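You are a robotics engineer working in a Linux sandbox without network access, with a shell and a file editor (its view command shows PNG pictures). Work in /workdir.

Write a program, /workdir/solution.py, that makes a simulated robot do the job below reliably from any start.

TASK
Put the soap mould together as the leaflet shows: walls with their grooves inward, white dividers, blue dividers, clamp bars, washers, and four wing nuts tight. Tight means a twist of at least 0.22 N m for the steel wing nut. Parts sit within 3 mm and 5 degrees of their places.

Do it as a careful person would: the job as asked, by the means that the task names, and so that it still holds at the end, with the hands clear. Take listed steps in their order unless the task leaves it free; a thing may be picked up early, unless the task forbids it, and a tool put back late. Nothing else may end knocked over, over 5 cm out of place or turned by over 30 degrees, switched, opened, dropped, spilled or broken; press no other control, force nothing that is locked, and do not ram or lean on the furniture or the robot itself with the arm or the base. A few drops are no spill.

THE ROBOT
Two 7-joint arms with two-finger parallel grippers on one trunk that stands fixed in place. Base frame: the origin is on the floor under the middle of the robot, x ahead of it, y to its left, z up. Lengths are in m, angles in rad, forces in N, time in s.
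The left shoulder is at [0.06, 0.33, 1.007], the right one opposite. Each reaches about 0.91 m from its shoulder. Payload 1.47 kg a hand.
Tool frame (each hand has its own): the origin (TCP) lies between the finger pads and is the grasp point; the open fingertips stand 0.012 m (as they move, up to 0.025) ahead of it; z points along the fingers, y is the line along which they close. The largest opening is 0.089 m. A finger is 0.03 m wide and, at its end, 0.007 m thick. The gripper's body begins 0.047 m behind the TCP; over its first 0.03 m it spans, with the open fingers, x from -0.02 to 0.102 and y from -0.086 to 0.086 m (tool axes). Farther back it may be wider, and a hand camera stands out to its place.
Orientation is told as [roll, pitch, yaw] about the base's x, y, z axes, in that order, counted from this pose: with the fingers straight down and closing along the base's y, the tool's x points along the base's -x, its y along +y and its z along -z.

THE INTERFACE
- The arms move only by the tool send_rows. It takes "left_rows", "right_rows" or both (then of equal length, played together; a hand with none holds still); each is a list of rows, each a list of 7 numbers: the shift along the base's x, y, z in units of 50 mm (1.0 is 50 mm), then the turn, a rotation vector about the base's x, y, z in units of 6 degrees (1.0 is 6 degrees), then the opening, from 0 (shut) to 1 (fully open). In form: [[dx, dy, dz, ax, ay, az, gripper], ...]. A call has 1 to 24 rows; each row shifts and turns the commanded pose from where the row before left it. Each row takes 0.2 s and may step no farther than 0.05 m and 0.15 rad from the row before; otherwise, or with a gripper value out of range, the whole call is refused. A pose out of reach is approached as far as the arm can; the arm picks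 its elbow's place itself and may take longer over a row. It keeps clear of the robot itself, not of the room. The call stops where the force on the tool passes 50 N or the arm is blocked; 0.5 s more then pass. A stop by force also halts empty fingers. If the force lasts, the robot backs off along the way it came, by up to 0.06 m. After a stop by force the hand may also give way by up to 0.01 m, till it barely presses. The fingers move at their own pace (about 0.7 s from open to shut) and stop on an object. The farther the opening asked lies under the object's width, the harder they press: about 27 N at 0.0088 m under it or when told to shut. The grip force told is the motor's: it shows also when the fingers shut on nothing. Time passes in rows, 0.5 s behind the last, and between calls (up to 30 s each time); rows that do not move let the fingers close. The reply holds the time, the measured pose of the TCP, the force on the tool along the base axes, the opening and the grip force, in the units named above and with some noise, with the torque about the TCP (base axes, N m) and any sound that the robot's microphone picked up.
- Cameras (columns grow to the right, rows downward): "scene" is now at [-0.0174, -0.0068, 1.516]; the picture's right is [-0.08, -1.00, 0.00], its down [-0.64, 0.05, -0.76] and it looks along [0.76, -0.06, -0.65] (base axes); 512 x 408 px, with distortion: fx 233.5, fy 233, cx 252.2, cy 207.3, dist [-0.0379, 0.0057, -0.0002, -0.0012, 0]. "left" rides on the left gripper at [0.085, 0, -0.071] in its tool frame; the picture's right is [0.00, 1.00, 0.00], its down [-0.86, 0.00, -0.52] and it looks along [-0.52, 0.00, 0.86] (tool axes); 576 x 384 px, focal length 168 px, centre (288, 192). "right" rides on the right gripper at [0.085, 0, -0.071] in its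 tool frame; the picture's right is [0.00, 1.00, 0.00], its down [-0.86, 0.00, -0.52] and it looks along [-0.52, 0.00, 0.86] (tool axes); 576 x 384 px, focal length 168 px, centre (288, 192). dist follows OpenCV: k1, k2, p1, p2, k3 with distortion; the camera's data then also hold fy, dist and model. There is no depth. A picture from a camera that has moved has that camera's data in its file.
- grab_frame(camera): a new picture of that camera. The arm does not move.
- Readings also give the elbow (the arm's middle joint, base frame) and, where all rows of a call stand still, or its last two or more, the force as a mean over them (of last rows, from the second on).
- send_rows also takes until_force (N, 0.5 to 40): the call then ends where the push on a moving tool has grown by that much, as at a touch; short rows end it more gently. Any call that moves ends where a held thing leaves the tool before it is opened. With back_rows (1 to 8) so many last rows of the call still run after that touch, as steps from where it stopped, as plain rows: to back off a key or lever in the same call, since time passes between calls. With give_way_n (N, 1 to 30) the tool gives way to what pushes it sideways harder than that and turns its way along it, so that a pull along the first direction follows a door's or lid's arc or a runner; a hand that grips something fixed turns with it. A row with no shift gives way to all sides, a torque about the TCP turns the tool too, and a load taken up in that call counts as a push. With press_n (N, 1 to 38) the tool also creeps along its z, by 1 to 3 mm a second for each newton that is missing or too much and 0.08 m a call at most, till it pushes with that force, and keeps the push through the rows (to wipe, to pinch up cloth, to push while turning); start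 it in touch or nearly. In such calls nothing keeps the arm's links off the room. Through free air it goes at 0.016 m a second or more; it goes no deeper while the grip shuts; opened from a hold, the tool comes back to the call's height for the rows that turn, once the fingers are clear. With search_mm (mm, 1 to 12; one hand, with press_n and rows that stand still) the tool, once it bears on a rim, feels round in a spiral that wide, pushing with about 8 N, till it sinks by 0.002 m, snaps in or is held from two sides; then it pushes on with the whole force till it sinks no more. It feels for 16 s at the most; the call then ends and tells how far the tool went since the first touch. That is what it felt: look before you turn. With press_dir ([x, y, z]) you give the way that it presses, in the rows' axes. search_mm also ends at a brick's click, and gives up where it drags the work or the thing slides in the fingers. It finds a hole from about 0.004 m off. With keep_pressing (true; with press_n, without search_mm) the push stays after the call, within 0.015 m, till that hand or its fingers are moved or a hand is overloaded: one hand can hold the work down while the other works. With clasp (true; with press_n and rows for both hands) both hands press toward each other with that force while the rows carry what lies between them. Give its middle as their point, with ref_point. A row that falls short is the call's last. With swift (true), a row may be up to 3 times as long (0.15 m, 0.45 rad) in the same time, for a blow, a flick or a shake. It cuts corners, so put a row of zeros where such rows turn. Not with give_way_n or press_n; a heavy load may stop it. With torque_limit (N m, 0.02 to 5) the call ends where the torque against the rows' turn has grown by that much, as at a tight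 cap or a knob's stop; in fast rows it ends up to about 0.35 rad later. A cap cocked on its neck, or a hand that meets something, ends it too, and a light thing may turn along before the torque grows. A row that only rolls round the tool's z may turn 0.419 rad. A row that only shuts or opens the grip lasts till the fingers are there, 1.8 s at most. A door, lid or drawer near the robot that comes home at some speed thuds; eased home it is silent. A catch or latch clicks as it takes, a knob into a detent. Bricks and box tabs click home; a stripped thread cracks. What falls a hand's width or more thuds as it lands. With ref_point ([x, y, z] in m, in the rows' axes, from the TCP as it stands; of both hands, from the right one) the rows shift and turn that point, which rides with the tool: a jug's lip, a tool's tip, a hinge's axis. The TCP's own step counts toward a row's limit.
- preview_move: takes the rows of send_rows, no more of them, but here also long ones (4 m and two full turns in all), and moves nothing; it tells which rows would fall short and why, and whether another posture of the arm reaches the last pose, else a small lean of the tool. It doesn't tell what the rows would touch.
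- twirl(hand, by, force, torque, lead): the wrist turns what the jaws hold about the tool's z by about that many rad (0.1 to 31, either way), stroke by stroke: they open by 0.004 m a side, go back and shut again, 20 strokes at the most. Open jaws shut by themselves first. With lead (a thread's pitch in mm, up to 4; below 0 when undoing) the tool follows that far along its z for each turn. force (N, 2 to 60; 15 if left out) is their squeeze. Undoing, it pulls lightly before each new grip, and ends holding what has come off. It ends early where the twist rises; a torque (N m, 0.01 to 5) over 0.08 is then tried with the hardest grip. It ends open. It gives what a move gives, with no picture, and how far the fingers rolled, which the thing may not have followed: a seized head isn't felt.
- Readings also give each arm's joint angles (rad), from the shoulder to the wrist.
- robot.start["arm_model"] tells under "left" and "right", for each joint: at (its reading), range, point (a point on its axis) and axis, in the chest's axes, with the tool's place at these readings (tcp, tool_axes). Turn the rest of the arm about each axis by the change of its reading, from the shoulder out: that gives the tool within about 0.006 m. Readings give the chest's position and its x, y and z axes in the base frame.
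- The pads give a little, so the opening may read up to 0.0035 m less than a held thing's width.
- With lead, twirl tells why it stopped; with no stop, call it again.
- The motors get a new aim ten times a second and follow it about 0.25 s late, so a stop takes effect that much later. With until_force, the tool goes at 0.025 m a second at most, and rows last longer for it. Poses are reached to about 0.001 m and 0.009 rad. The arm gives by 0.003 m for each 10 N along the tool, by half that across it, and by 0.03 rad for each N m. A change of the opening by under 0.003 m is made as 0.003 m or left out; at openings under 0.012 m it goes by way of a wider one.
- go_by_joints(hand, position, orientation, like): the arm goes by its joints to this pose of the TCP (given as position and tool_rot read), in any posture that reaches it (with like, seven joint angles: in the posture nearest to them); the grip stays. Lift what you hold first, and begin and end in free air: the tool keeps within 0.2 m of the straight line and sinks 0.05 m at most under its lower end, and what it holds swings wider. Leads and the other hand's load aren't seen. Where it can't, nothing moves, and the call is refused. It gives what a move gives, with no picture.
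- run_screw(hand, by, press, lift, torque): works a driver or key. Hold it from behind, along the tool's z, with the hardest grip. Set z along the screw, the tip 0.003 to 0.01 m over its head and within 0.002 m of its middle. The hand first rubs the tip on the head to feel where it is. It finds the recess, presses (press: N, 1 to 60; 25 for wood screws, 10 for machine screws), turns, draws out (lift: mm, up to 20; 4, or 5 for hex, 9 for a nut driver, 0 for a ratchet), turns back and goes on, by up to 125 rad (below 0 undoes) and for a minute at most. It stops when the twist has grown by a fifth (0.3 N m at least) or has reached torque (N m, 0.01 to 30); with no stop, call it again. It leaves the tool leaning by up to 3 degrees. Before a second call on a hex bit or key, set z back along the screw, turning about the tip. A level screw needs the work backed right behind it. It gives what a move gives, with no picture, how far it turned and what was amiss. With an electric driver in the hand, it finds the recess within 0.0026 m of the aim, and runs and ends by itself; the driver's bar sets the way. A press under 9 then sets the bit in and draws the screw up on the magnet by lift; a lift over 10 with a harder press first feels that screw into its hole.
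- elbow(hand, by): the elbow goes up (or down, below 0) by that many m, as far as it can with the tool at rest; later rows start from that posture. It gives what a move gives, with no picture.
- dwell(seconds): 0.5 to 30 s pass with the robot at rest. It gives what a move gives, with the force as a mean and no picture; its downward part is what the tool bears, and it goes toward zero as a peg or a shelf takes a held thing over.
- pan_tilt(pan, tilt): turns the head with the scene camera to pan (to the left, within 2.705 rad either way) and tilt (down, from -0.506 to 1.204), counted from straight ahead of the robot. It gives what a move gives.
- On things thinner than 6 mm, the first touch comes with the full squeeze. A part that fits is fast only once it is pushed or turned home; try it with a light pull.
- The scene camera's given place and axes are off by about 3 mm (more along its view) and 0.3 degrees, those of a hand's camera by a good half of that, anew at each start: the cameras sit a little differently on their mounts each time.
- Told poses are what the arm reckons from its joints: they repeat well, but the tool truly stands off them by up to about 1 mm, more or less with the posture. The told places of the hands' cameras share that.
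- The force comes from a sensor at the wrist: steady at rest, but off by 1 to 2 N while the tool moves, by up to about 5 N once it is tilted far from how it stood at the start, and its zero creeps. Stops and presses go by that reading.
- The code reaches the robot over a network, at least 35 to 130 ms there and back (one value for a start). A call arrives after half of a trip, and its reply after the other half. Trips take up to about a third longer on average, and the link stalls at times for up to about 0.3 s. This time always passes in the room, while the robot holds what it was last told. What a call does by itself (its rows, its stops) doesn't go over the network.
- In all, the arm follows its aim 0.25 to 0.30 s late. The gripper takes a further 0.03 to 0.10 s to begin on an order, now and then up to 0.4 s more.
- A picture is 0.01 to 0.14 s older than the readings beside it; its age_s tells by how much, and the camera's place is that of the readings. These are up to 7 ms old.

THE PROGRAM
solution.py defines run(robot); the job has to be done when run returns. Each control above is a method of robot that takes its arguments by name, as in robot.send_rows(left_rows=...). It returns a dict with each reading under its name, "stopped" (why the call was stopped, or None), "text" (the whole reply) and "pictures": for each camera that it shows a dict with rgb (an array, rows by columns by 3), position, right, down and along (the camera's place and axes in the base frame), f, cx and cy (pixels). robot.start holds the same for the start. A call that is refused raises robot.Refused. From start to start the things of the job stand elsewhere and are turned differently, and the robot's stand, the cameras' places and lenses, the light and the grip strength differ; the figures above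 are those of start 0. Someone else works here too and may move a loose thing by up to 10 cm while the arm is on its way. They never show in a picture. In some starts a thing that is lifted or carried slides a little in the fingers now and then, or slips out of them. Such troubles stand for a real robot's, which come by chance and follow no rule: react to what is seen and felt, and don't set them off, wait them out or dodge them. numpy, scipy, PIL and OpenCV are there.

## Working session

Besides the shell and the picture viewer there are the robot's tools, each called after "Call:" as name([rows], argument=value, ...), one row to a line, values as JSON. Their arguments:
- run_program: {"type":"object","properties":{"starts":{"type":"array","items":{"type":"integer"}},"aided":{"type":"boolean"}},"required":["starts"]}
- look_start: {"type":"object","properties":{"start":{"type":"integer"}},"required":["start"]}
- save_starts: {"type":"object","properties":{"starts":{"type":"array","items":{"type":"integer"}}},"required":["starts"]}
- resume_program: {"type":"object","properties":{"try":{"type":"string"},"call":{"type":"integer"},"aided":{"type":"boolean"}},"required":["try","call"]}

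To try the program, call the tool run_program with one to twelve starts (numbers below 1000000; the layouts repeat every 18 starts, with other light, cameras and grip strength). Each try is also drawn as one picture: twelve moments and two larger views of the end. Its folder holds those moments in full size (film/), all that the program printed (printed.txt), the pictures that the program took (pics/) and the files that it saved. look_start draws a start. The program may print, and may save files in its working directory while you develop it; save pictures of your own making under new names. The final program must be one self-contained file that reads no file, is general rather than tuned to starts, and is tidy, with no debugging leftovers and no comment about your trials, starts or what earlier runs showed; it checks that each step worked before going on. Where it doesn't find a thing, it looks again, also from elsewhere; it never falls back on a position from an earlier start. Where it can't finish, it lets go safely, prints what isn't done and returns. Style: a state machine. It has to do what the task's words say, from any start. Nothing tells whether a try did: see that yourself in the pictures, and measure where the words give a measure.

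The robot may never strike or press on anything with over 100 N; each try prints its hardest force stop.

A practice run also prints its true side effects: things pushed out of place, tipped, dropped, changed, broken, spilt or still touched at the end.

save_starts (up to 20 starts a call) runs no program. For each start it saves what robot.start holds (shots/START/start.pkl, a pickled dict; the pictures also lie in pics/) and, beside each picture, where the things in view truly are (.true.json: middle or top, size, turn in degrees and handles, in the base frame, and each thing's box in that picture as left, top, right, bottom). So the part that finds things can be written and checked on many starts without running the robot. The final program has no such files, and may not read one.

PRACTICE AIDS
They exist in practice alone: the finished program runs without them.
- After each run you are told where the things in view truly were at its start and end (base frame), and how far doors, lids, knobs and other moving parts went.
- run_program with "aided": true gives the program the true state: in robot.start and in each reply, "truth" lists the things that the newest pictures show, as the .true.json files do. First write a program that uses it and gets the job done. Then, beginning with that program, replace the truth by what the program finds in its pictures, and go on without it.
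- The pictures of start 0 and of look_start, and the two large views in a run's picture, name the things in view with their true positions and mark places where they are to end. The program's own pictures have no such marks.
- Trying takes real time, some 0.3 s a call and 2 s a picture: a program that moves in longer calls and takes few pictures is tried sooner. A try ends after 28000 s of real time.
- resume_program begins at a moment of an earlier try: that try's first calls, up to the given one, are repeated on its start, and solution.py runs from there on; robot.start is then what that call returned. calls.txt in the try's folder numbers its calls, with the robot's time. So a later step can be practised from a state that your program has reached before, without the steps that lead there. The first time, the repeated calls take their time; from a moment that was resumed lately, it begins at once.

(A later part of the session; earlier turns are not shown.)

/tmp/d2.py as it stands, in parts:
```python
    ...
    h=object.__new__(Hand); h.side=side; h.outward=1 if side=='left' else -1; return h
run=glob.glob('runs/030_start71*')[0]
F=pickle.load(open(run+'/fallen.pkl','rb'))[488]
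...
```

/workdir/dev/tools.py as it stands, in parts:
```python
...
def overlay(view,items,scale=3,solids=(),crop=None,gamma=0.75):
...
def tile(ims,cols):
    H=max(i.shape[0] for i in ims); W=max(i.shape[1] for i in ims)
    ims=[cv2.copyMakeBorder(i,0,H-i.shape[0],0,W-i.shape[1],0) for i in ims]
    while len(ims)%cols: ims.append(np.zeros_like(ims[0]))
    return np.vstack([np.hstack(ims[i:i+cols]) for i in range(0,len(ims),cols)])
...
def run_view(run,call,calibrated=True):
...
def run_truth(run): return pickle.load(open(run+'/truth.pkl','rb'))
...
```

```bash
cd /workdir; cat /tmp/rs.sh; W=210 ./lg 032_start71 2000 | sed -n '/DROP.*blue/,$p' | grep -v "found\|tries\|ways\|untwist\|survey\|mould (" | head -14; echo; W=210 ./lg 032_start72 2000 | sed -n '/DROP/,$p' | grep -v "found\|tries\|ways\|untwist\|survey\|mould (" | head -150
```

```text
#!/bin/bash
# rescue summary
cd /workdir; W=${W:-170} ./lg $1 2000 | grep -v 'hover\|  down\|mould (\|seated\|untwist\|tries\|ways\|survey\|seeds\|way \[\|slid\|calibr' | awk '/DROP|TROUBLE|fallen/{n=14} n>0{print; n--}' | sed 's/ the commanded pose.*//' | tail -${2:-70}
[406 859s] DROP middle blue divider row 8 of 18 (626.3,-183.0,913.9 -1.77)
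[407 862s]    heard: thud
[407 862s] TROUBLE dropped on purpose
[442 932s] fallen blue divider 1.34 (630.2,-188.9,743.8 -175.95) [-0.07, 1.0, -0.01]
[442 932s]    truth err [-2.85, 1.15, 1.76] yaw 4.0 tilt 90 mine 90
[442 932s] TROUBLE the blue divider lies where it can't be taken
[481 1017s] fallen blue divider 1.35 (630.2,-189.0,743.7 -175.88) [-0.07, 1.0, 0.03]
[481 1017s]    truth err [-2.77, 1.01, 1.67] yaw 4.0 tilt 90 mine 89
[481 1017s] TROUBLE the blue divider lies where it can't be taken
[518 1098s] fallen blue divider 1.37 (630.4,-189.0,743.1 -175.76) [-0.07, 1.0, 0.01]
[518 1098s]    truth err [-2.63, 1.0, 1.11] yaw 4.0 tilt 90 mine 90
[518 1098s] TROUBLE the blue divider lies where it can't be taken
[557 1183s] fallen blue divider 1.34 (630.1,-188.8,744.0 -176.02) [-0.07, 1.0, -0.01]
[557 1183s]    truth err [-2.85, 1.17, 2.03] yaw 4.0 tilt 90 mine 91

[200 394s] DROP near white divider row 8 of 19 (628.1,-156.1,913.8 34.72)
[201 397s] TROUBLE dropped on purpose
[238 470s] fallen white divider 1.48 (624.0,-199.2,750.3 -178.77) [0.03, -0.97, 0.23]
[238 470s]    truth err [0.96, -0.19, 1.28] yaw 1.0 tilt 75 mine 77
[238 470s] rescue (623.3,-172.4,744.0 -178.77) [0.03, -0.97, 0.23] grip <-30.0,-20.2,27.5 r 0.0,127.3,127.28> 52 0.055 0.075
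[241 496s]   reached <0.7,-0.6,2.5 r -0.0,-0.1,0.03>
[243 499s]   gripped 0.0 <1.4,-0.0,-3.9 r -0.1,-0.2,0.07> [-0.4, -0.5, 3.4]
[243 499s] TROUBLE the fingers did not get the white divider
[272 537s]    seeds 6
[282 576s] fallen white divider 1.52 (624.9,-204.3,749.4 175.75) [-0.07, -0.97, 0.22]
[282 576s]    truth err [0.88, -0.27, 0.39] yaw -5.0 tilt 76 mine 77
[282 576s] rescue (626.8,-177.5,743.2 175.75) [-0.07, -0.97, 0.22] grip <-30.0,-20.2,27.5 r 0.0,127.3,127.28> 53 0.055 0.075
[285 603s]   reached <-0.7,-0.9,2.5 r 0.2,-0.0,-0.16>
[287 606s]   gripped 0.0 <-0.1,-0.5,-4.4 r -0.1,-0.1,-0.18> [0.6, 0.4, 3.9]
[287 606s] TROUBLE the fingers did not get the white divider
[328 684s] fallen white divider 1.57 (620.6,-207.7,748.7 172.34) [-0.13, -0.97, 0.21]
[328 684s]    truth err [-2.4, 0.35, -0.29] yaw -7.0 tilt 77 mine 78
[328 684s] drag (620.7,-207.2,777.2 -7.66) [34.9, 2.65, 0.34]
[331 708s]   touched <0.4,-0.1,1.4 r -0.1,0.1,-0.23>
[372 789s] fallen white divider 1.61 (654.8,-204.4,748.0 175.64) [-0.08, -1.0, -0.03]
[372 789s]    truth err [-2.18, -0.39, 1.03] yaw -5.0 tilt 90 mine 92
[372 789s] rescue (656.9,-177.0,748.9 175.64) [-0.08, -1.0, -0.03] grip <-30.0,-20.2,27.5 r 0.0,127.3,127.28> 46 0.055 0.075
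[375 815s]   reached <-0.3,1.0,7.8 r -0.1,-0.2,0.04>
[377 818s]   gripped 0.0551 <0.0,0.8,2.9 r -0.1,-0.2,-0.02> [0.2, 0.3, -0.1]
[382 833s] pick white divider (590.8,47.6,921.6 -52.02) left grip <25.0,0.0,49.0 r 180.0,-0.0,0.00> to (503.5,-19.4,759.6 -90.46) 17.6 0.017
[384 837s]   seen <-2.5,0.4,0.0 r 0.0,0.0,-0.42>  m=0.70 n=92
[386 839s]   seen <-0.0,-0.1,0.0 r 0.0,0.0,-0.25>  m=0.53 n=92
[388 843s]   gripped 0.0044 <-0.2,-0.5,0.5 r 0.8,0.1,-0.20> [-0.1, -0.1, 0.2]
[388 843s]   forces [-2.2, 1.9, -0.2] [-0.1, -0.1, 0.2]
[395 857s]   hover <-0.1,0.6,64.7 r -0.1,0.1,-0.08> [-0.1, -0.4, 0.4]
[396 862s]   down None <0.3,0.5,-0.1 r -0.1,-0.1,-0.08> [-0.5, -0.2, 3.3]
[403 870s]   seated near white divider <0.5,0.7,0.0 r -0.0,-0.2,0.10>  m=0.88 n=184
[404 874s] pick blue divider (700.0,-441.8,748.0 160.11) right grip <0.0,0.0,49.0 r 0.0,180.0,0.00> to (527.8,-19.6,759.6 179.48) 1.5 0.017
[406 877s]   seen <0.4,0.2,0.0 r 0.0,0.0,-0.00>  m=0.92 n=54
[408 879s]   seen <0.3,-0.1,0.0 r 0.0,0.0,0.07>  m=0.92 n=54
[410 882s]   gripped 0.0039 <0.5,-0.1,-0.3 r -0.1,0.2,-0.05> [0.5, 0.3, 0.4]
[414 890s]   hover <0.2,-0.2,75.4 r 0.0,0.1,-0.25> [-0.2, 0.2, -0.3]
[416 897s]   down None <-0.5,-0.1,0.1 r 0.0,0.1,-0.13> [-0.5, 0.2, 4.7]
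[423 903s]   seated middle blue divider <-0.5,-0.3,0.2 r 0.0,-0.1,-0.11>  m=0.95 n=108
[423 903s] pick blue divider (713.3,-404.0,748.0 160.16) right grip <0.0,0.0,49.0 r 0.0,180.0,0.00> to (527.8,27.9,759.6 179.45) 1.8 0.017
[425 908s]   seen <0.9,0.2,0.0 r 0.0,0.0,0.13>  m=0.92 n=54
[427 911s]   seen <-0.7,-0.0,0.0 r 0.0,0.0,-0.02>  m=0.92 n=54
[429 915s]   gripped 0.0039 <0.9,0.3,0.2 r -0.1,0.1,-0.16> [0.0, 0.2, 0.2]
[430 917s] DROP left blue divider row 10 of 20 (609.4,-161.1,913.8 -8.92)
[431 920s]    heard: thud
[431 920s] TROUBLE dropped on purpose
[466 990s] fallen blue divider 1.36 (643.2,-191.4,754.7 -161.65) [-0.29, 0.91, 0.31]
[466 990s]    truth err [-1.81, -0.45, 0.65] yaw 18.0 tilt 73 mine 72
[466 990s] rescue (651.1,-216.4,746.2 -161.65) [-0.29, 0.91, 0.31] grip <-30.0,20.2,27.5 r 0.0,127.3,-127.28> 61 0.055 0.075
[469 1011s]   reached <-0.0,1.3,2.3 r -0.1,0.3,-0.23>
[471 1014s]   gripped 0.0 <-0.3,1.6,-4.2 r 0.1,-0.3,-0.05> [0.9, 0.3, 2.0]
[471 1014s] TROUBLE the fingers did not get the blue divider
[512 1091s] fallen blue divider 1.35 (642.1,-182.6,755.9 -152.00) [-0.42, 0.84, 0.34]
[512 1091s]    truth err [0.15, 1.4, 0.86] yaw 28.0 tilt 69 mine 70
[512 1091s] drag (649.5,-196.4,780.2 28.00) [33.58, 9.63, -0.0]
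[515 1110s]   touched <0.5,0.1,2.1 r -0.1,-0.0,0.01>
[556 1189s] fallen blue divider 1.27 (656.3,-178.9,752.8 -143.41) [-0.55, 0.74, 0.38]
[556 1189s]    truth err [-1.73, -0.93, 0.8] yaw 36.0 tilt 66 mine 67
[556 1189s] drag (665.5,-191.3,776.3 36.59) [34.62, -5.12, 0.0]
[559 1209s]   touched <0.7,0.3,2.4 r 0.0,-0.1,0.11>
[602 1290s] fallen blue divider 1.45 (682.5,-183.7,743.5 -141.28) [-0.63, 0.78, 0.01]
[602 1290s]    truth err [-1.47, -0.69, 1.47] yaw 39.0 tilt 90 mine 89
[602 1290s] rescue (699.7,-205.1,742.0 -141.28) [-0.63, 0.78, 0.0] grip <-30.0,20.2,27.5 r 0.0,127.3,-127.28> 37 0.055 0.075
[605 1312s]   reached <0.0,0.4,4.9 r -0.0,0.1,0.01>
[607 1315s]   gripped 0.0549 <-0.0,0.5,0.1 r 0.1,0.1,0.01> [0.0, 0.1, 0.0]
[610 1326s] pick blue divider (557.2,95.0,922.8 128.00) left grip <35.0,0.0,49.0 r 0.0,180.0,0.00> to (528.1,28.6,759.6 179.44) 23.2 0.017
[612 1329s]   seen <-0.9,-0.5,0.0 r 0.0,0.0,0.05>  m=0.80 n=54
[614 1332s]   seen <0.5,0.2,0.0 r 0.0,0.0,0.05>  m=0.58 n=54
[616 1335s]   gripped 0.0039 <0.6,0.0,0.7 r -0.0,0.2,0.13> [-0.8, -0.4, 0.1]
[616 1335s]   forces [-1.4, 1.5, -1.8] [-0.8, -0.4, 0.1]
[623 1347s]   hover <-0.6,-0.5,73.9 r -0.2,0.1,-0.22> [-0.4, -0.4, -0.1]
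[624 1351s]   down touch@17 <-0.3,0.4,32.3 r -0.0,0.2,0.01> [-0.4, -1.4, 0.4]
[626 1353s]   hover <1.5,0.1,37.1 r 0.0,-0.4,0.01> [-0.5, -0.8, 0.0]
[627 1355s]   down touch@5 <0.9,0.5,32.1 r 0.1,-0.2,0.01> [-0.3, -1.7, 0.1]
[629 1356s]   hover <-1.7,0.2,36.7 r 0.1,-0.2,0.12> [-0.5, -2.4, 0.1]
[630 1358s]   down touch@5 <-1.9,0.3,32.0 r 0.1,-0.2,0.12> [-0.5, -1.1, 0.8]
[632 1360s]   hover <0.8,1.0,37.0 r 0.0,-0.2,0.01> [-0.3, -0.5, 0.2]
[633 1361s]   down touch@5 <-0.4,1.3,32.2 r 0.1,0.1,0.01> [-0.4, -0.6, 0.2]
[635 1363s]   hover <-0.2,0.3,36.7 r 0.4,-0.4,0.01> [-1.4, -3.8, -0.1]
[636 1364s]   down touch@5 <-1.9,0.2,32.1 r 0.5,-0.1,0.12> [-0.7, -3.4, 0.4]
[638 1366s]   hover <-0.9,0.4,36.6 r -0.1,-0.2,0.18> [-0.3, -0.5, 0.0]
[639 1368s]   down touch@5 <-1.7,1.1,32.2 r 0.0,-0.1,0.12> [-0.6, -0.5, 0.5]
[641 1369s]   hover <0.4,0.3,37.5 r 0.2,0.1,0.12> [0.0, -2.8, 0.2]
[642 1371s]   down touch@5 <-0.0,0.1,32.2 r 0.1,-0.1,0.12> [-0.8, -3.4, 0.4]
[644 1373s]   hover <1.8,0.1,37.0 r 0.1,0.1,0.12> [1.4, -2.4, -0.1]
[645 1374s]   down touch@5 <1.7,0.1,32.5 r 0.1,0.3,0.18> [1.6, -1.5, 0.5]
[647 1376s]   hover <-1.9,-0.1,35.4 r 0.0,-0.6,0.18> [-2.7, -0.4, 0.2]
[648 1377s]   down touch@4 <-1.9,0.3,31.8 r 0.0,-0.3,0.24> [-3.5, -0.3, 0.6]
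[648 1377s] TROUBLE the left blue divider does not go in
[652 1389s]   set down None <-0.6,-1.4,0.0 r -0.1,-0.1,-0.13> [-1.4, -0.7, 7.4]
[692 1464s] fallen blue divider 1.41 (600.3,512.1,743.2 134.76) [0.71, 0.7, 0.0]
[692 1464s]    truth err [-0.73, 2.11, 1.17] yaw -45.0 tilt 90 mine 90
[692 1464s] rescue (580.7,492.7,742.0 134.76) [0.71, 0.7, 0.0] grip <30.0,20.2,27.5 r 0.0,127.3,-127.28> 43 0.055 0.075
[695 1486s]   reached <-0.2,0.3,4.4 r -0.1,0.1,-0.11>
[697 1489s]   gripped 0.0551 <-0.2,0.1,-0.4 r -0.1,0.0,-0.11> [-0.6, -0.4, -0.2]
[702 1504s] pick blue divider (558.0,-97.4,922.3 51.91) right grip <-35.0,0.0,49.0 r 180.0,-0.0,0.00> to (528.8,28.3,759.6 -0.43) 23.4 0.017
[704 1507s]   seen <-1.3,1.0,0.0 r 0.0,0.0,0.02>  m=0.82 n=54
[706 1509s]   seen <-1.1,0.1,0.0 r 0.0,0.0,0.14>  m=0.58 n=54
[708 1513s]   gripped 0.0039 <-1.0,0.2,0.2 r 0.0,0.0,0.07> [0.6, 0.0, 0.2]
[708 1513s]   forces [-0.6, -0.3, -0.2] [0.6, 0.0, 0.2]
[715 1527s]   hover <-0.5,0.1,74.6 r -0.2,0.2,-0.00> [0.5, 0.2, 0.6]
[716 1531s]   down touch@18 <1.3,0.2,31.0 r -0.1,-0.0,0.06> [0.0, 0.0, 0.7]
[718 1533s]   hover <1.2,-0.2,35.5 r -0.1,0.1,0.06> [-0.6, 0.4, 0.3]
[719 1534s]   down touch@5 <1.3,-0.1,31.3 r -0.1,0.1,0.06> [-0.2, 0.2, 0.1]
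[721 1536s]   hover <-1.7,-0.0,36.1 r -0.1,-0.0,0.06> [0.3, 0.3, 0.8]
[722 1538s]   down touch@5 <-0.9,0.4,31.2 r -0.0,-0.3,-0.06> [0.3, -0.1, 0.8]
[724 1539s]   hover <0.6,0.6,36.0 r -0.1,-0.3,-0.06> [0.1, -0.3, 0.8]
[725 1541s]   down touch@5 <1.3,0.9,31.3 r -0.0,-0.3,-0.06> [0.2, 0.1, 1.0]
[727 1542s]   hover <-0.8,-0.8,36.3 r 0.2,-0.3,0.11> [0.2, 1.8, 0.3]
[728 1544s]   down touch@5 <0.2,-1.8,31.3 r 0.1,-0.5,0.06> [-0.7, 0.9, 0.7]
[730 1546s]   hover <-0.6,0.4,36.3 r -0.1,-0.1,-0.17> [-0.4, -2.1, 0.8]
[731 1547s]   down touch@5 <-0.3,0.8,31.4 r -0.0,-0.4,-0.11> [0.3, -0.1, 0.9]
[733 1549s]   hover <0.5,-0.6,36.1 r 0.2,0.1,-0.00> [0.3, 1.5, 0.1]
[734 1550s]   down touch@5 <1.2,-1.8,31.0 r 0.1,0.1,-0.11> [-0.2, 1.2, 0.6]
[736 1552s]   hover <1.5,-0.9,35.2 r -0.1,0.3,-0.11> [-2.8, -0.7, 0.5]
[737 1554s]   down touch@4 <1.1,-0.6,31.1 r 0.0,0.3,-0.17> [-2.4, -0.5, 1.4]
[739 1555s]   hover <-2.4,-0.5,36.3 r 0.1,-0.1,-0.17> [1.9, 0.4, 0.3]
[740 1557s]   down touch@5 <-2.4,-0.3,31.2 r -0.0,-0.3,-0.17> [1.5, 0.4, 0.8]
[740 1557s] TROUBLE the left blue divider does not go in
[744 1568s]   set down None <0.9,1.6,0.7 r 0.3,0.2,0.18> [-1.7, 1.1, 7.5]
[779 1639s] fallen blue divider 1.28 (619.5,-572.0,750.4 -89.88) [-0.96, -0.0, 0.29]
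[779 1639s]    truth err [-0.54, -1.02, 1.42] yaw 90.0 tilt 73 mine 73
[779 1639s] rescue (645.8,-571.9,742.4 -89.88) [-0.96, -0.0, 0.29] grip <30.0,20.2,27.5 r 90.0,-0.0,0.00> 60 0.055 0.075
[782 1661s]   reached <0.6,0.4,1.3 r 0.1,0.0,0.12>
[784 1664s]   gripped 0.0 <1.4,1.1,-5.0 r 0.3,0.2,0.17> [0.5, -1.0, 2.6]
[784 1664s] TROUBLE the fingers did not get the blue divider
[825 1744s] fallen blue divider 1.27 (620.4,-571.8,746.0 -90.42) [-0.99, 0.01, 0.14]
[825 1744s]    truth err [0.44, -0.84, 3.96] yaw 90.0 tilt 90 mine 82
[825 1744s] drag (620.7,-571.8,773.9 89.58) [32.24, -13.63, 0.0]
[828 1765s]   touched <-0.7,0.6,5.5 r 0.1,0.0,0.11>
[869 1846s] fallen blue divider 1.49 (651.1,-581.5,743.3 -89.97) [-1.0, -0.0, 0.02]
[869 1846s]    truth err [0.12, 1.51, 1.32] yaw 90.0 tilt 90 mine 89
[869 1846s] rescue (678.6,-581.5,742.0 -89.97) [-1.0, -0.0, 0.0] grip <-40.0,20.2,27.5 r 90.0,-0.0,0.00> 44 0.055 0.075
[872 1868s]   reached <0.2,-0.2,4.8 r 0.0,-0.1,0.13>
[874 1871s]   gripped 0.0551 <0.0,0.2,0.3 r 0.0,-0.1,0.13> [0.4, 0.0, 0.5]
[880 1888s] pick blue divider (552.0,104.0,923.3 127.80) left grip <35.0,0.0,49.0 r 0.0,180.0,0.00> to (528.6,27.3,759.6 179.69) 23.2 0.017
[882 1892s]   seen <3.0,-0.3,0.0 r 0.0,0.0,-0.10>  m=0.55 n=54
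[884 1894s]   seen <0.3,0.0,0.0 r 0.0,0.0,-0.02>  m=0.49 n=54
[886 1898s]   gripped 0.0039 <0.1,-0.3,0.3 r 0.0,0.4,-0.01> [-0.5, -0.5, 0.1]
[886 1898s]   forces [-1.9, 1.7, -1.1] [-0.5, -0.5, 0.1]
[893 1911s]   hover <-0.6,-0.1,74.8 r -0.1,0.1,0.12> [-0.2, -0.3, 0.2]
[894 1915s]   down touch@17 <-0.9,0.2,31.7 r -0.1,0.1,0.17> [-0.2, -0.4, 0.7]
[896 1917s]   hover <1.4,-0.0,36.6 r -0.1,0.1,0.17> [0.2, -0.4, 0.1]
[897 1919s]   down touch@5 <1.1,0.6,31.9 r -0.1,0.1,0.17> [-0.2, -0.7, 0.4]
[899 1920s]   hover <-1.0,0.0,35.7 r -0.2,-0.1,0.18> [-2.7, 0.3, 0.1]
[900 1922s]   down touch@4 <-1.0,0.5,31.7 r -0.1,0.1,0.12> [-0.9, -0.4, 0.3]
[902 1923s]   hover <-0.5,0.9,37.0 r -0.2,0.2,0.24> [-0.1, -0.3, 0.1]
[903 1925s]   down touch@5 <-0.7,0.8,31.9 r -0.1,0.1,0.12> [-0.4, -0.3, 0.5]
[905 1928s]   hover <-0.9,-1.7,37.1 r 0.1,0.1,-0.06> [-0.4, -3.2, 0.1]
[906 1929s]   down touch@5 <-1.1,-1.5,31.7 r 0.1,0.2,-0.06> [-0.8, -1.2, 0.5]
```

```bash
cd /workdir && sed -i "s/030_start71/032_start71/; s/\[488\]/[442]/" /tmp/d2.py && OMP_NUM_THREADS=1 python /tmp/d2.py; grep -A1 "tries" runs/032_start72/log.txt | grep -v "^--" | tail -34 | cut -c1-150 | grep ways; OMP_NUM_THREADS=1 python /tmp/l2.py 032_start71:442 032_start72:602 032_start72:692 2>&1 | grep -v "tries\|guesses"
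```

```text
(630.2,-188.9,742.0 yaw -175.95 tilt 90.00) right {'name': 'short blue divider', 'centre': [0.633, -0.19, 0.742], 'size': [0.148, 0.004, 0.055], 'yaw': 4.0, 'tilt': 90, 'foot_top_z': [0.74, 0.744]}
blue divider (727.1,-314.7,748.0 yaw 177.34 tilt 0.00)
board (540.6,-272.7,740.0 yaw 74.37 tilt 0.00)
rack (727.2,-314.5,740.0 yaw 177.43 tilt 0.00)
wing nut (520.9,-236.5,748.0 yaw 118.00 tilt 0.00)
wing nut (576.8,-252.1,748.0 yaw 120.00 tilt 0.00)
wing nut (560.4,-309.5,748.0 yaw 118.00 tilt 0.00)
base (528.5,-11.9,740.0 yaw -90.91 tilt 0.00)
long wall (609.8,-13.6,759.6 yaw 88.87 tilt 0.00)
short wall (526.9,-111.8,759.6 yaw -1.38 tilt 0.00)
white divider (553.0,-11.2,759.6 yaw -90.50 tilt 0.00)
liner and studs (528.5,-11.9,740.0 yaw -90.91 tilt 0.00)
touching 2
540 405 319 235
0.035 [-1.   -0.07  0.  ] 0.0 False
0.035 [-0.66 -0.76  0.  ] 0.0 True
0.035 [ 0.07 -1.    0.  ] 0.0 False
0.035 [ 0.76 -0.66  0.  ] 0.0 False
0.035 [1.   0.07 0.  ] 0.0 False
0.035 [0.66 0.76 0.  ] 0.0 True
0.035 [-0.07  1.    0.  ] 0.0 True
0.035 [-0.76  0.66  0.  ] 0.0 True
0.055 [-1.   -0.07  0.  ] 0.0 False
0.055 [-0.66 -0.76  0.  ] 0.0 True
0.055 [ 0.07 -1.    0.  ] 0.0 False
0.055 [ 0.76 -0.66  0.  ] 0.0 True
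0.055 [1.   0.07 0.  ] 0.0 False
0.055 [0.66 0.76 0.  ] 0.0 True
0.055 [-0.07  1.    0.  ] 0.0 True
0.055 [-0.76  0.66  0.  ] 0.0 False
0.08 [-1.   -0.07  0.  ] 0.0 False
0.08 [-0.66 -0.76  0.  ] 0.0 True
0.08 [ 0.07 -1.    0.  ] 0.0 False
0.08 [ 0.76 -0.66  0.  ] 0.0 True
0.08 [1.   0.07 0.  ] 0.0 False
0.08 [0.66 0.76 0.  ] 0.0 True
0.08 [-0.07  1.    0.  ] 0.0 True
0.08 [-0.76  0.66  0.  ] 0.0 False
[512 1091s]    ways [1.35, 1.26, 1.35, 1.26]
[546 1150s]    ways [1.11, 1.07, 1.11, 1.07]
[556 1189s]    ways [1.27, 1.21, 1.27, 1.21]
[592 1251s]    ways [1.34, 1.27, 1.34, 1.27]
[602 1290s]    ways [1.45, 1.35, 1.45, 1.35]
[679 1421s]    ways [1.04, 0.98, 1.04, 0.98]
[692 1464s]    ways [1.41, 1.33, 1.41, 1.33]
[769 1599s]    ways [0.89, 0.84, 0.89, 0.84]
[779 1639s]    ways [1.28, 1.21, 1.28, 1.21]
[815 1703s]    ways [0.9, 0.85, 0.9, 0.85]
[825 1744s]    ways [1.27, 1.18, 1.27, 1.17]
[859 1805s]    ways [0.99, 0.94, 0.99, 0.94]
[869 1846s]    ways [1.49, 1.38, 1.49, 1.38]
[949 1989s]    ways [0.69, 0.68, 0.69, 0.68]
[960 2031s]    ways [0.66, 0.66, 0.66, 0.66]
[986 2070s]    ways [0.65, 0.64, 0.65, 0.64]
[999 2116s]    ways [0.66, 0.66, 0.66, 0.66]
   ways [1.12, 1.07, 1.12, 1.07]
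032_start71:442 rough 1.12 (631.2,-188.8,745.1 yaw -175.95 tilt 88.79) ([-1.8, 1.2, 3.1], 'tilt', 90, 89, 'yaw', 4.0, -176) 0.9 19.6
   ways [1.34, 1.26, 1.34, 1.26]
032_start71:442 blue divider 1.34 ([-2.9, 1.2, 1.7], 'tilt', 90, 90, 'yaw', 4.0, -176) 30.2
   ways [1.34, 1.27, 1.34, 1.27]
032_start72:602 rough 1.34 (684.6,-182.0,742.9 yaw -141.29 tilt 89.59) ([0.6, 1.0, 0.9], 'tilt', 90, 90, 'yaw', 39.0, -141) 0.8 18.2
   ways [1.45, 1.36, 1.45, 1.36]
032_start72:602 blue divider 1.45 ([-1.5, -0.7, 1.5], 'tilt', 90, 89, 'yaw', 39.0, -141) 27.5
   ways [1.04, 0.98, 1.04, 0.98]
032_start72:692 rough 1.04 (600.4,511.9,743.0 yaw 134.81 tilt 90.23) ([-0.6, 1.9, 1.0], 'tilt', 90, 90, 'yaw', -45.0, 135) 0.8 14.9
   ways [1.41, 1.33, 1.41, 1.33]
032_start72:692 blue divider 1.41 ([-0.7, 2.1, 1.2], 'tilt', 90, 90, 'yaw', -45.0, 135) 22.6
```

View /tmp/a.png

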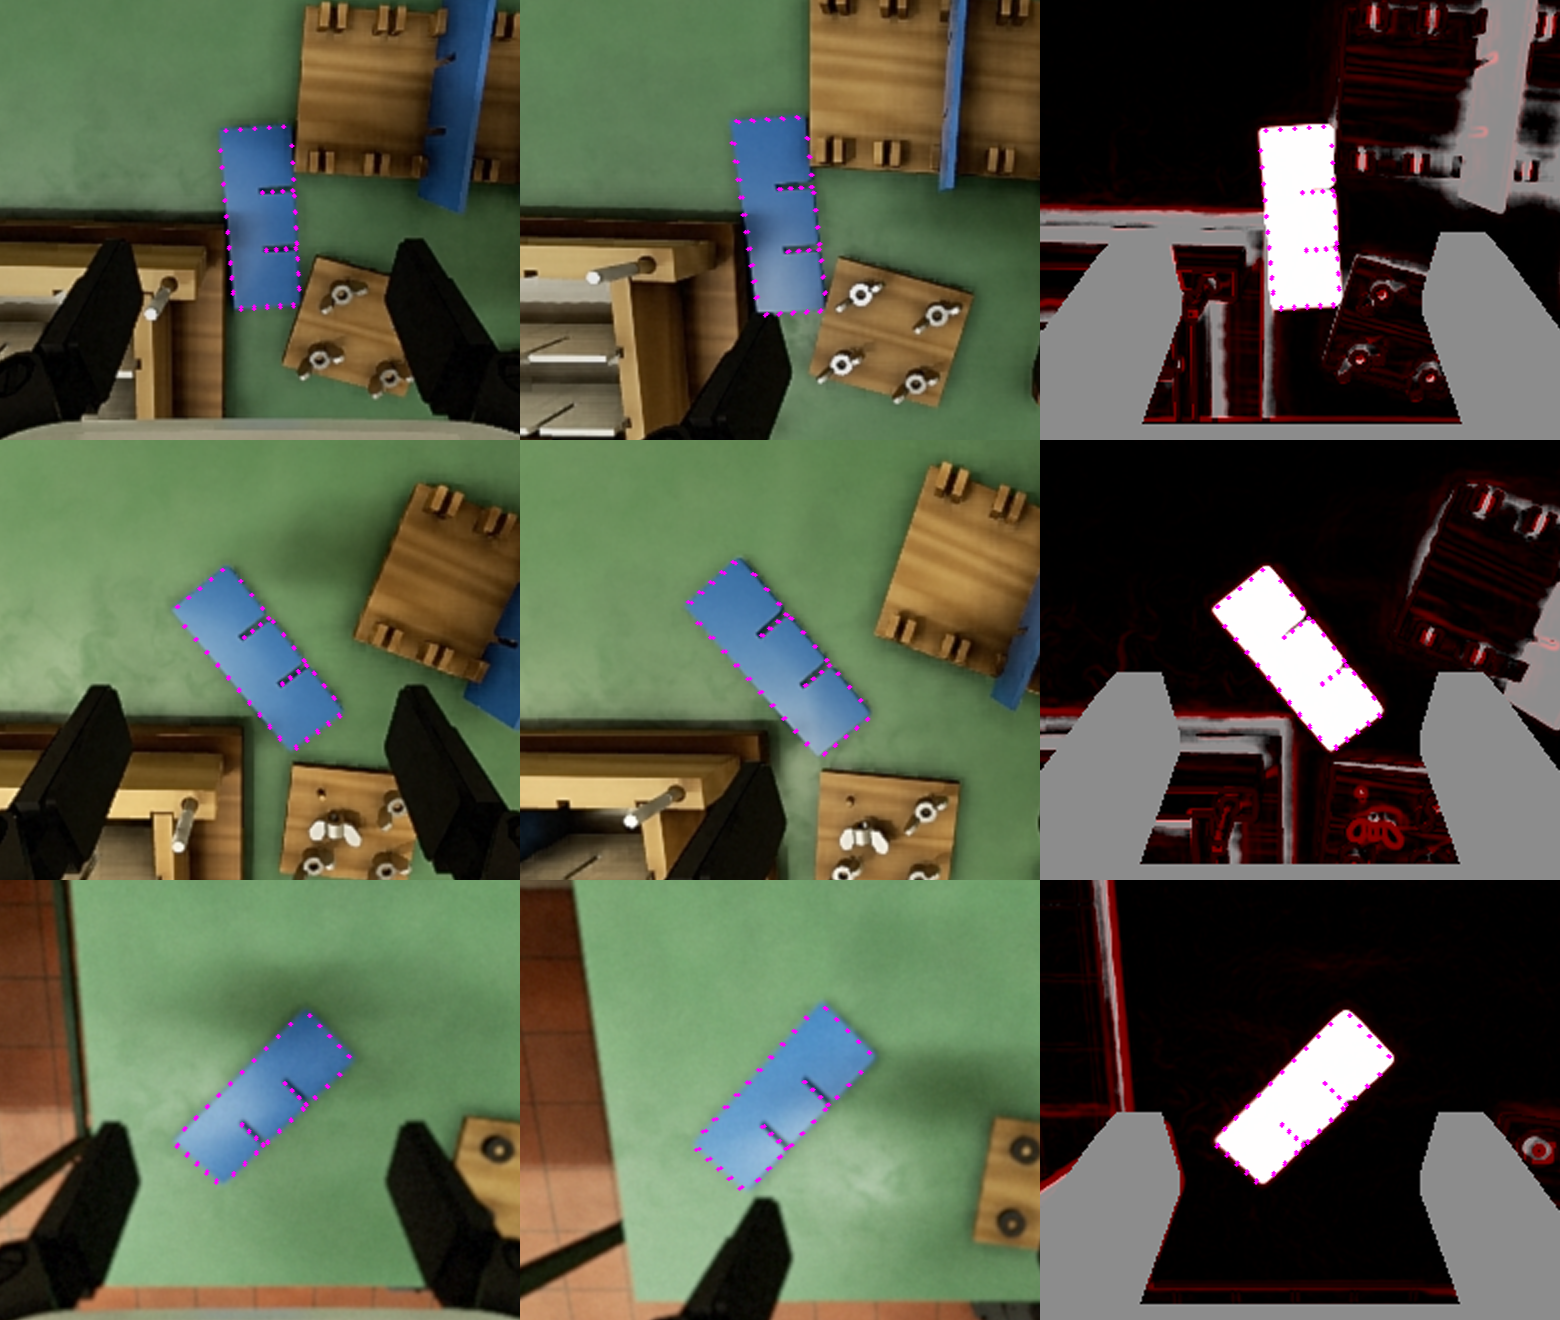

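```bash
cd /workdir && cat /tmp/v.py; grep "pic " runs/032_start72/log.txt | awk '$4>600 && $4<660' | tr '\n' ' '; python - <<'E'
exec(open('dev/tools.py').read())
run='runs/032_start72'
T=run_truth(run)
for c in (612,614,622,704,706,714,882,884,892):
    if c in T: print(c,[(t['centre'],t['yaw'],t.get('tilt'),t['foot_top_z']) for t in T[c][0] if 'blue' in t['name'] and t['centre'][2]>0.8])
ims=[overlay(run_view(run,c),[],2,crop=(120,0,456,330)) for c in (612,614,622,704,706,714)]
cv2.imwrite('/tmp/a.png',tile(ims,3))
E
```

```text
exec(open('dev/tools.py').read())
ims=[]
for a in sys.argv[1:]:
    run,calls=a.split(':'); run=glob.glob('runs/'+run+'*')[0]
    for c in calls.split(','):
        v=run_view(run,int(c)); ims.append(overlay(v,[],1 if len(sys.argv)>9 else 2,gamma=0.9)[:, 100*2:476*2])
cv2.imwrite('/tmp/a.png',tile(ims,2))
[602 1290s] pic 602 right 0.0889 [612 1329s] pic 612 left 0.0429 [614 1332s] pic 614 left 0.0169 [622 1346s] pic 622 left 0.0039 [659 1399s] pic 659 left 0.0889 612 [([0.558, 0.094, 0.95], -52.0, 0, [0.922, 0.978])]
614 [([0.558, 0.094, 0.95], -52.0, 0, [0.922, 0.978])]
622 [([0.529, 0.027, 0.861], -1.0, 0, [0.833, 0.888])]
704 [([0.557, -0.098, 0.949], -128.0, 0, [0.921, 0.977])]
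706 [([0.556, -0.099, 0.949], -128.0, 0, [0.921, 0.977])]
714 [([0.528, 0.028, 0.861], 180.0, 0, [0.833, 0.888])]
882 [([0.551, 0.106, 0.95], -52.0, 0, [0.922, 0.978])]
884 [([0.551, 0.106, 0.95], -52.0, 0, [0.922, 0.978])]
892 [([0.53, 0.027, 0.861], -1.0, 0, [0.834, 0.889])]
```

View /tmp/a.png

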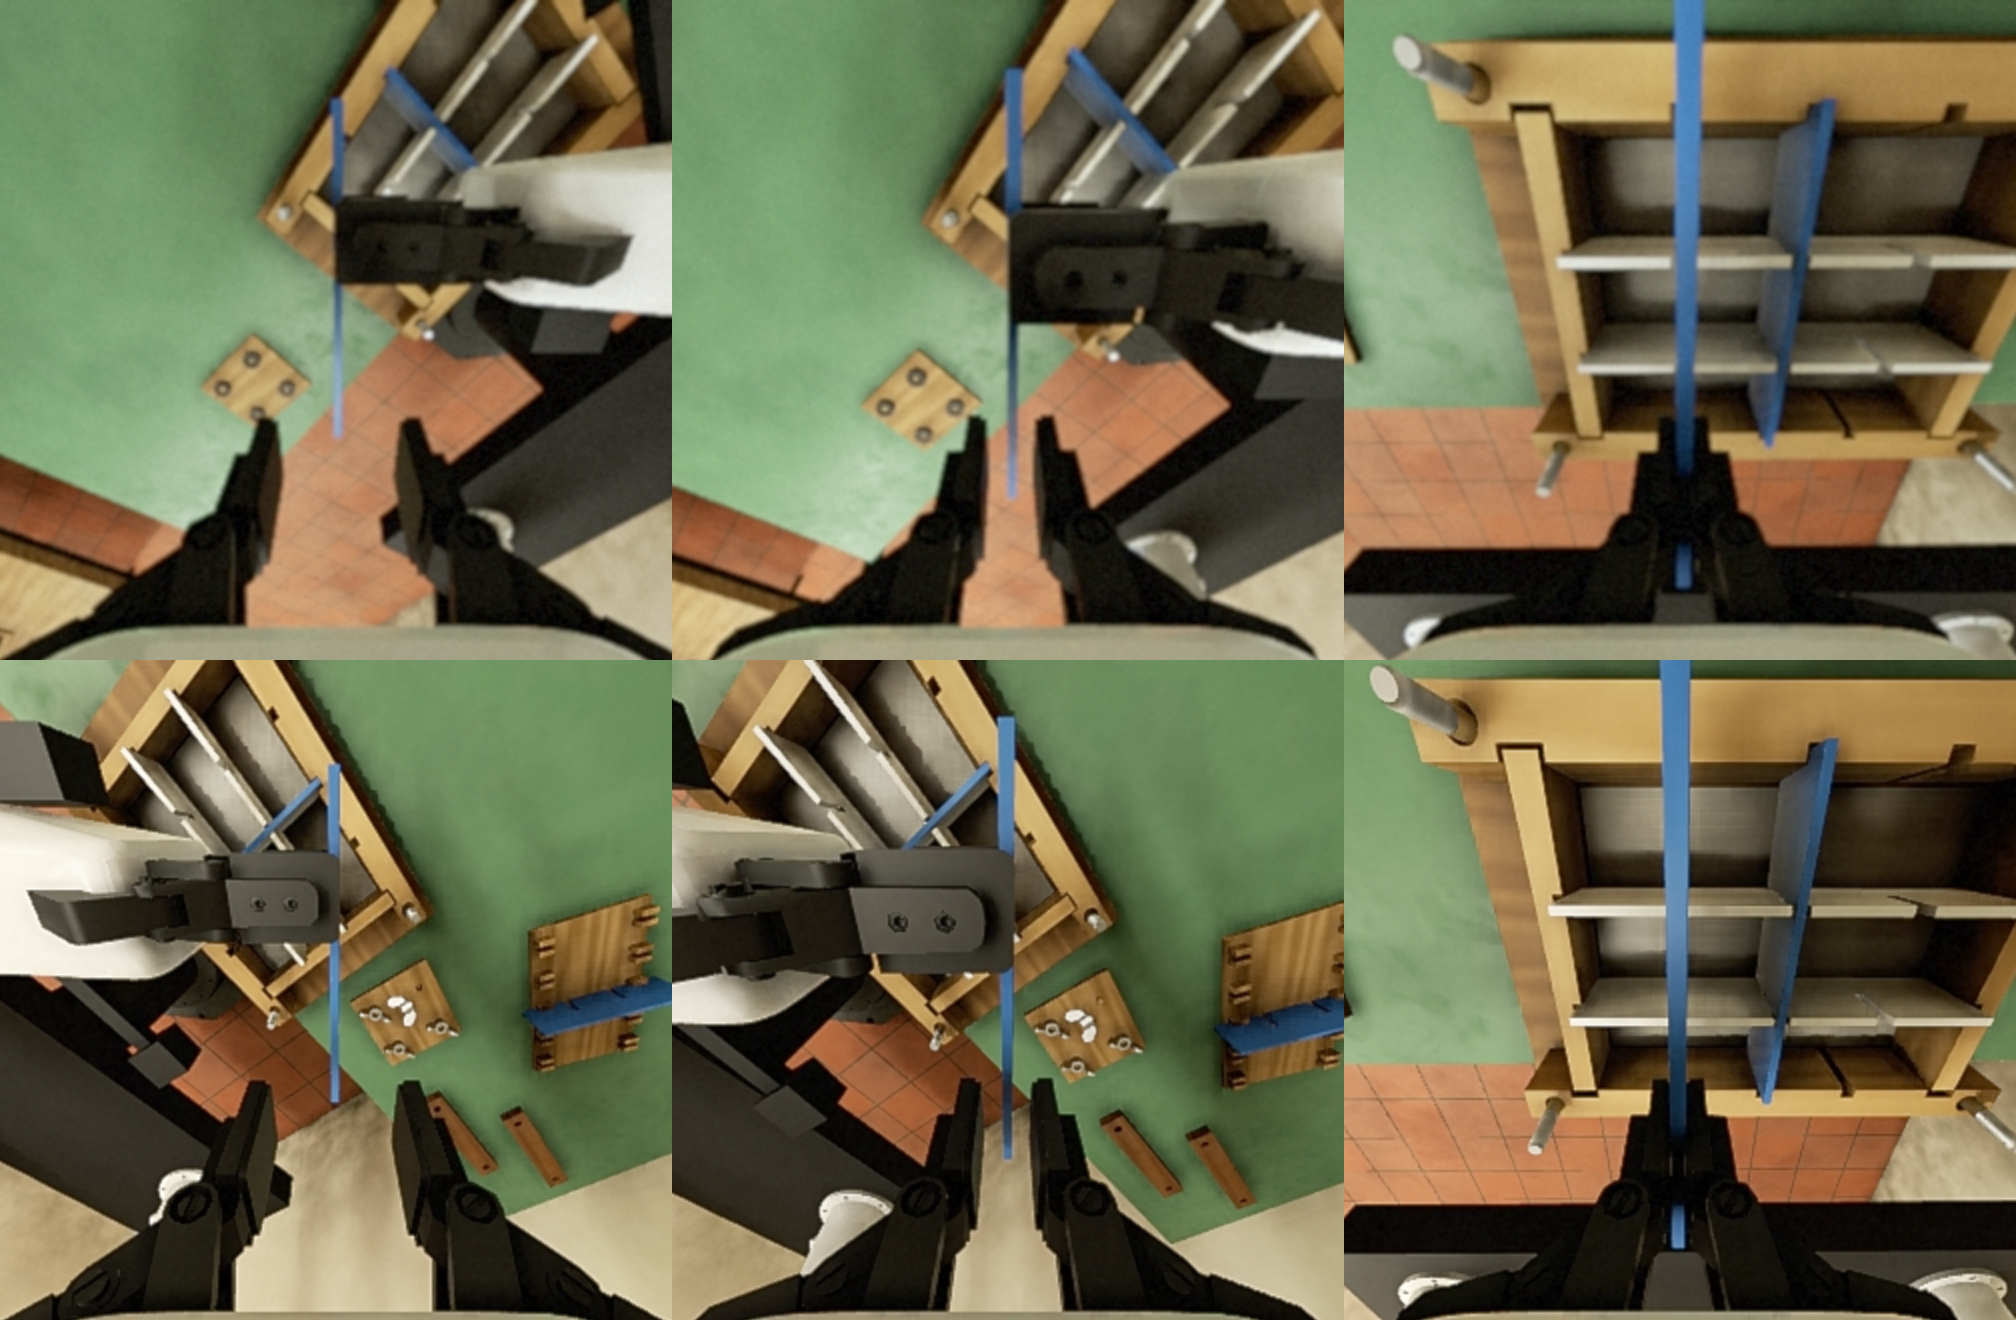

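```bash
cd /workdir && python - <<'E'
import glob,re,numpy as np
n=0
for f in sorted(glob.glob('runs/0[1-3][0-9]_*/log.txt')):
    L=open(f).read().split('\n'); 
    tr=f.replace('log.txt','trace.txt')
    try: T={int(l.split()[0]):l for l in open(tr)}
    except: continue
    last=None
    for i,l in enumerate(L):
        m=re.search(r'\] (pick|rescue) (.*?)\(([-\d.]+),([-\d.]+)',l)
        if m: last=(m[1],m[2],float(m[3]),float(m[4]))
        m=re.search(r'\[(\d+) (\d+)s\]   gripped',l)
        if m: g=(int(m[1]),int(m[2]))
        m=re.search(r'\[(\d+) (\d+)s\]\s+(stop:|down|set down).*\((\w+) hand\): the held thing left',l)
        if m:
            p=eval(re.search(m[4]+r'_position: (\[.*?\])',T[int(m[1])])[1])
            print(f[5:16],last[1],'calls after grip',int(m[1])-g[0],'s',int(m[2])-g[1],'moved',round(np.hypot(p[0]*1000-last[2],p[1]*1000-last[3])),'z',p[2]); n+=1
print(n)
E
```

```text
Traceback (most recent call last):
  File "<stdin>", line 17, in <module>
TypeError: 'NoneType' object is not subscriptable
```

```bash
cd /workdir && ls && wc -l src/*.py && cat build.py && cat mkdrop
```

```text
build.py
dev
lg
mkdrop
mont.py
pics
runs
shots
solution.py
src
start0
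tmp
up.py
   56 src/10_head.py
  210 src/20_arm.py
   77 src/30_shapes.py
  195 src/40_view.py
  124 src/50_find.py
  164 src/55_fallen.py
  265 src/60_plan.py
  738 src/70_job.py
 1829 total
"""build.py final | build.py dev [extra.py] [run_folder call [state]]"""
import sys,glob,pickle,base64,re
src=''.join(open(f).read() for f in sorted(glob.glob('/workdir/src/*.py')))
a=sys.argv[1:]
if a[0]=='final':
    src=''.join(l for l in src.splitlines(True) if '#DEV' not in l)
else:
    a=a[1:]; extra=''
    if a and a[0].endswith('.py'): extra=open(a.pop(0)).read()
    res,call,state,late=None,0,None,False
    if a:
        call=int(a[1]); S=pickle.load(open(a[0]+'/states.pkl','rb')); key=max(k for k in S if k<=call); late=key!=call; res=base64.b64encode(S[key]).decode(); state=a[2] if len(a)>2 else None
    src+=open('/workdir/dev/hooks.py').read()+f'\nRESUME={res!r}\nCALL0={call}\nRESUME_STATE={state!r}\nLATE={late}\n'+extra
open('/workdir/solution.py','w').write(src); compile(src,'solution.py','exec'); print(len(src.splitlines()),'lines')
#!/bin/bash
# mkdrop SEED SHARE FIRST [run call state]
(echo "SEED,SHARE,FIRST=$1,$2,$3"; cat dev/drop.py) > /tmp/extra.py; shift 3; python build.py dev /tmp/extra.py "$@"
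```

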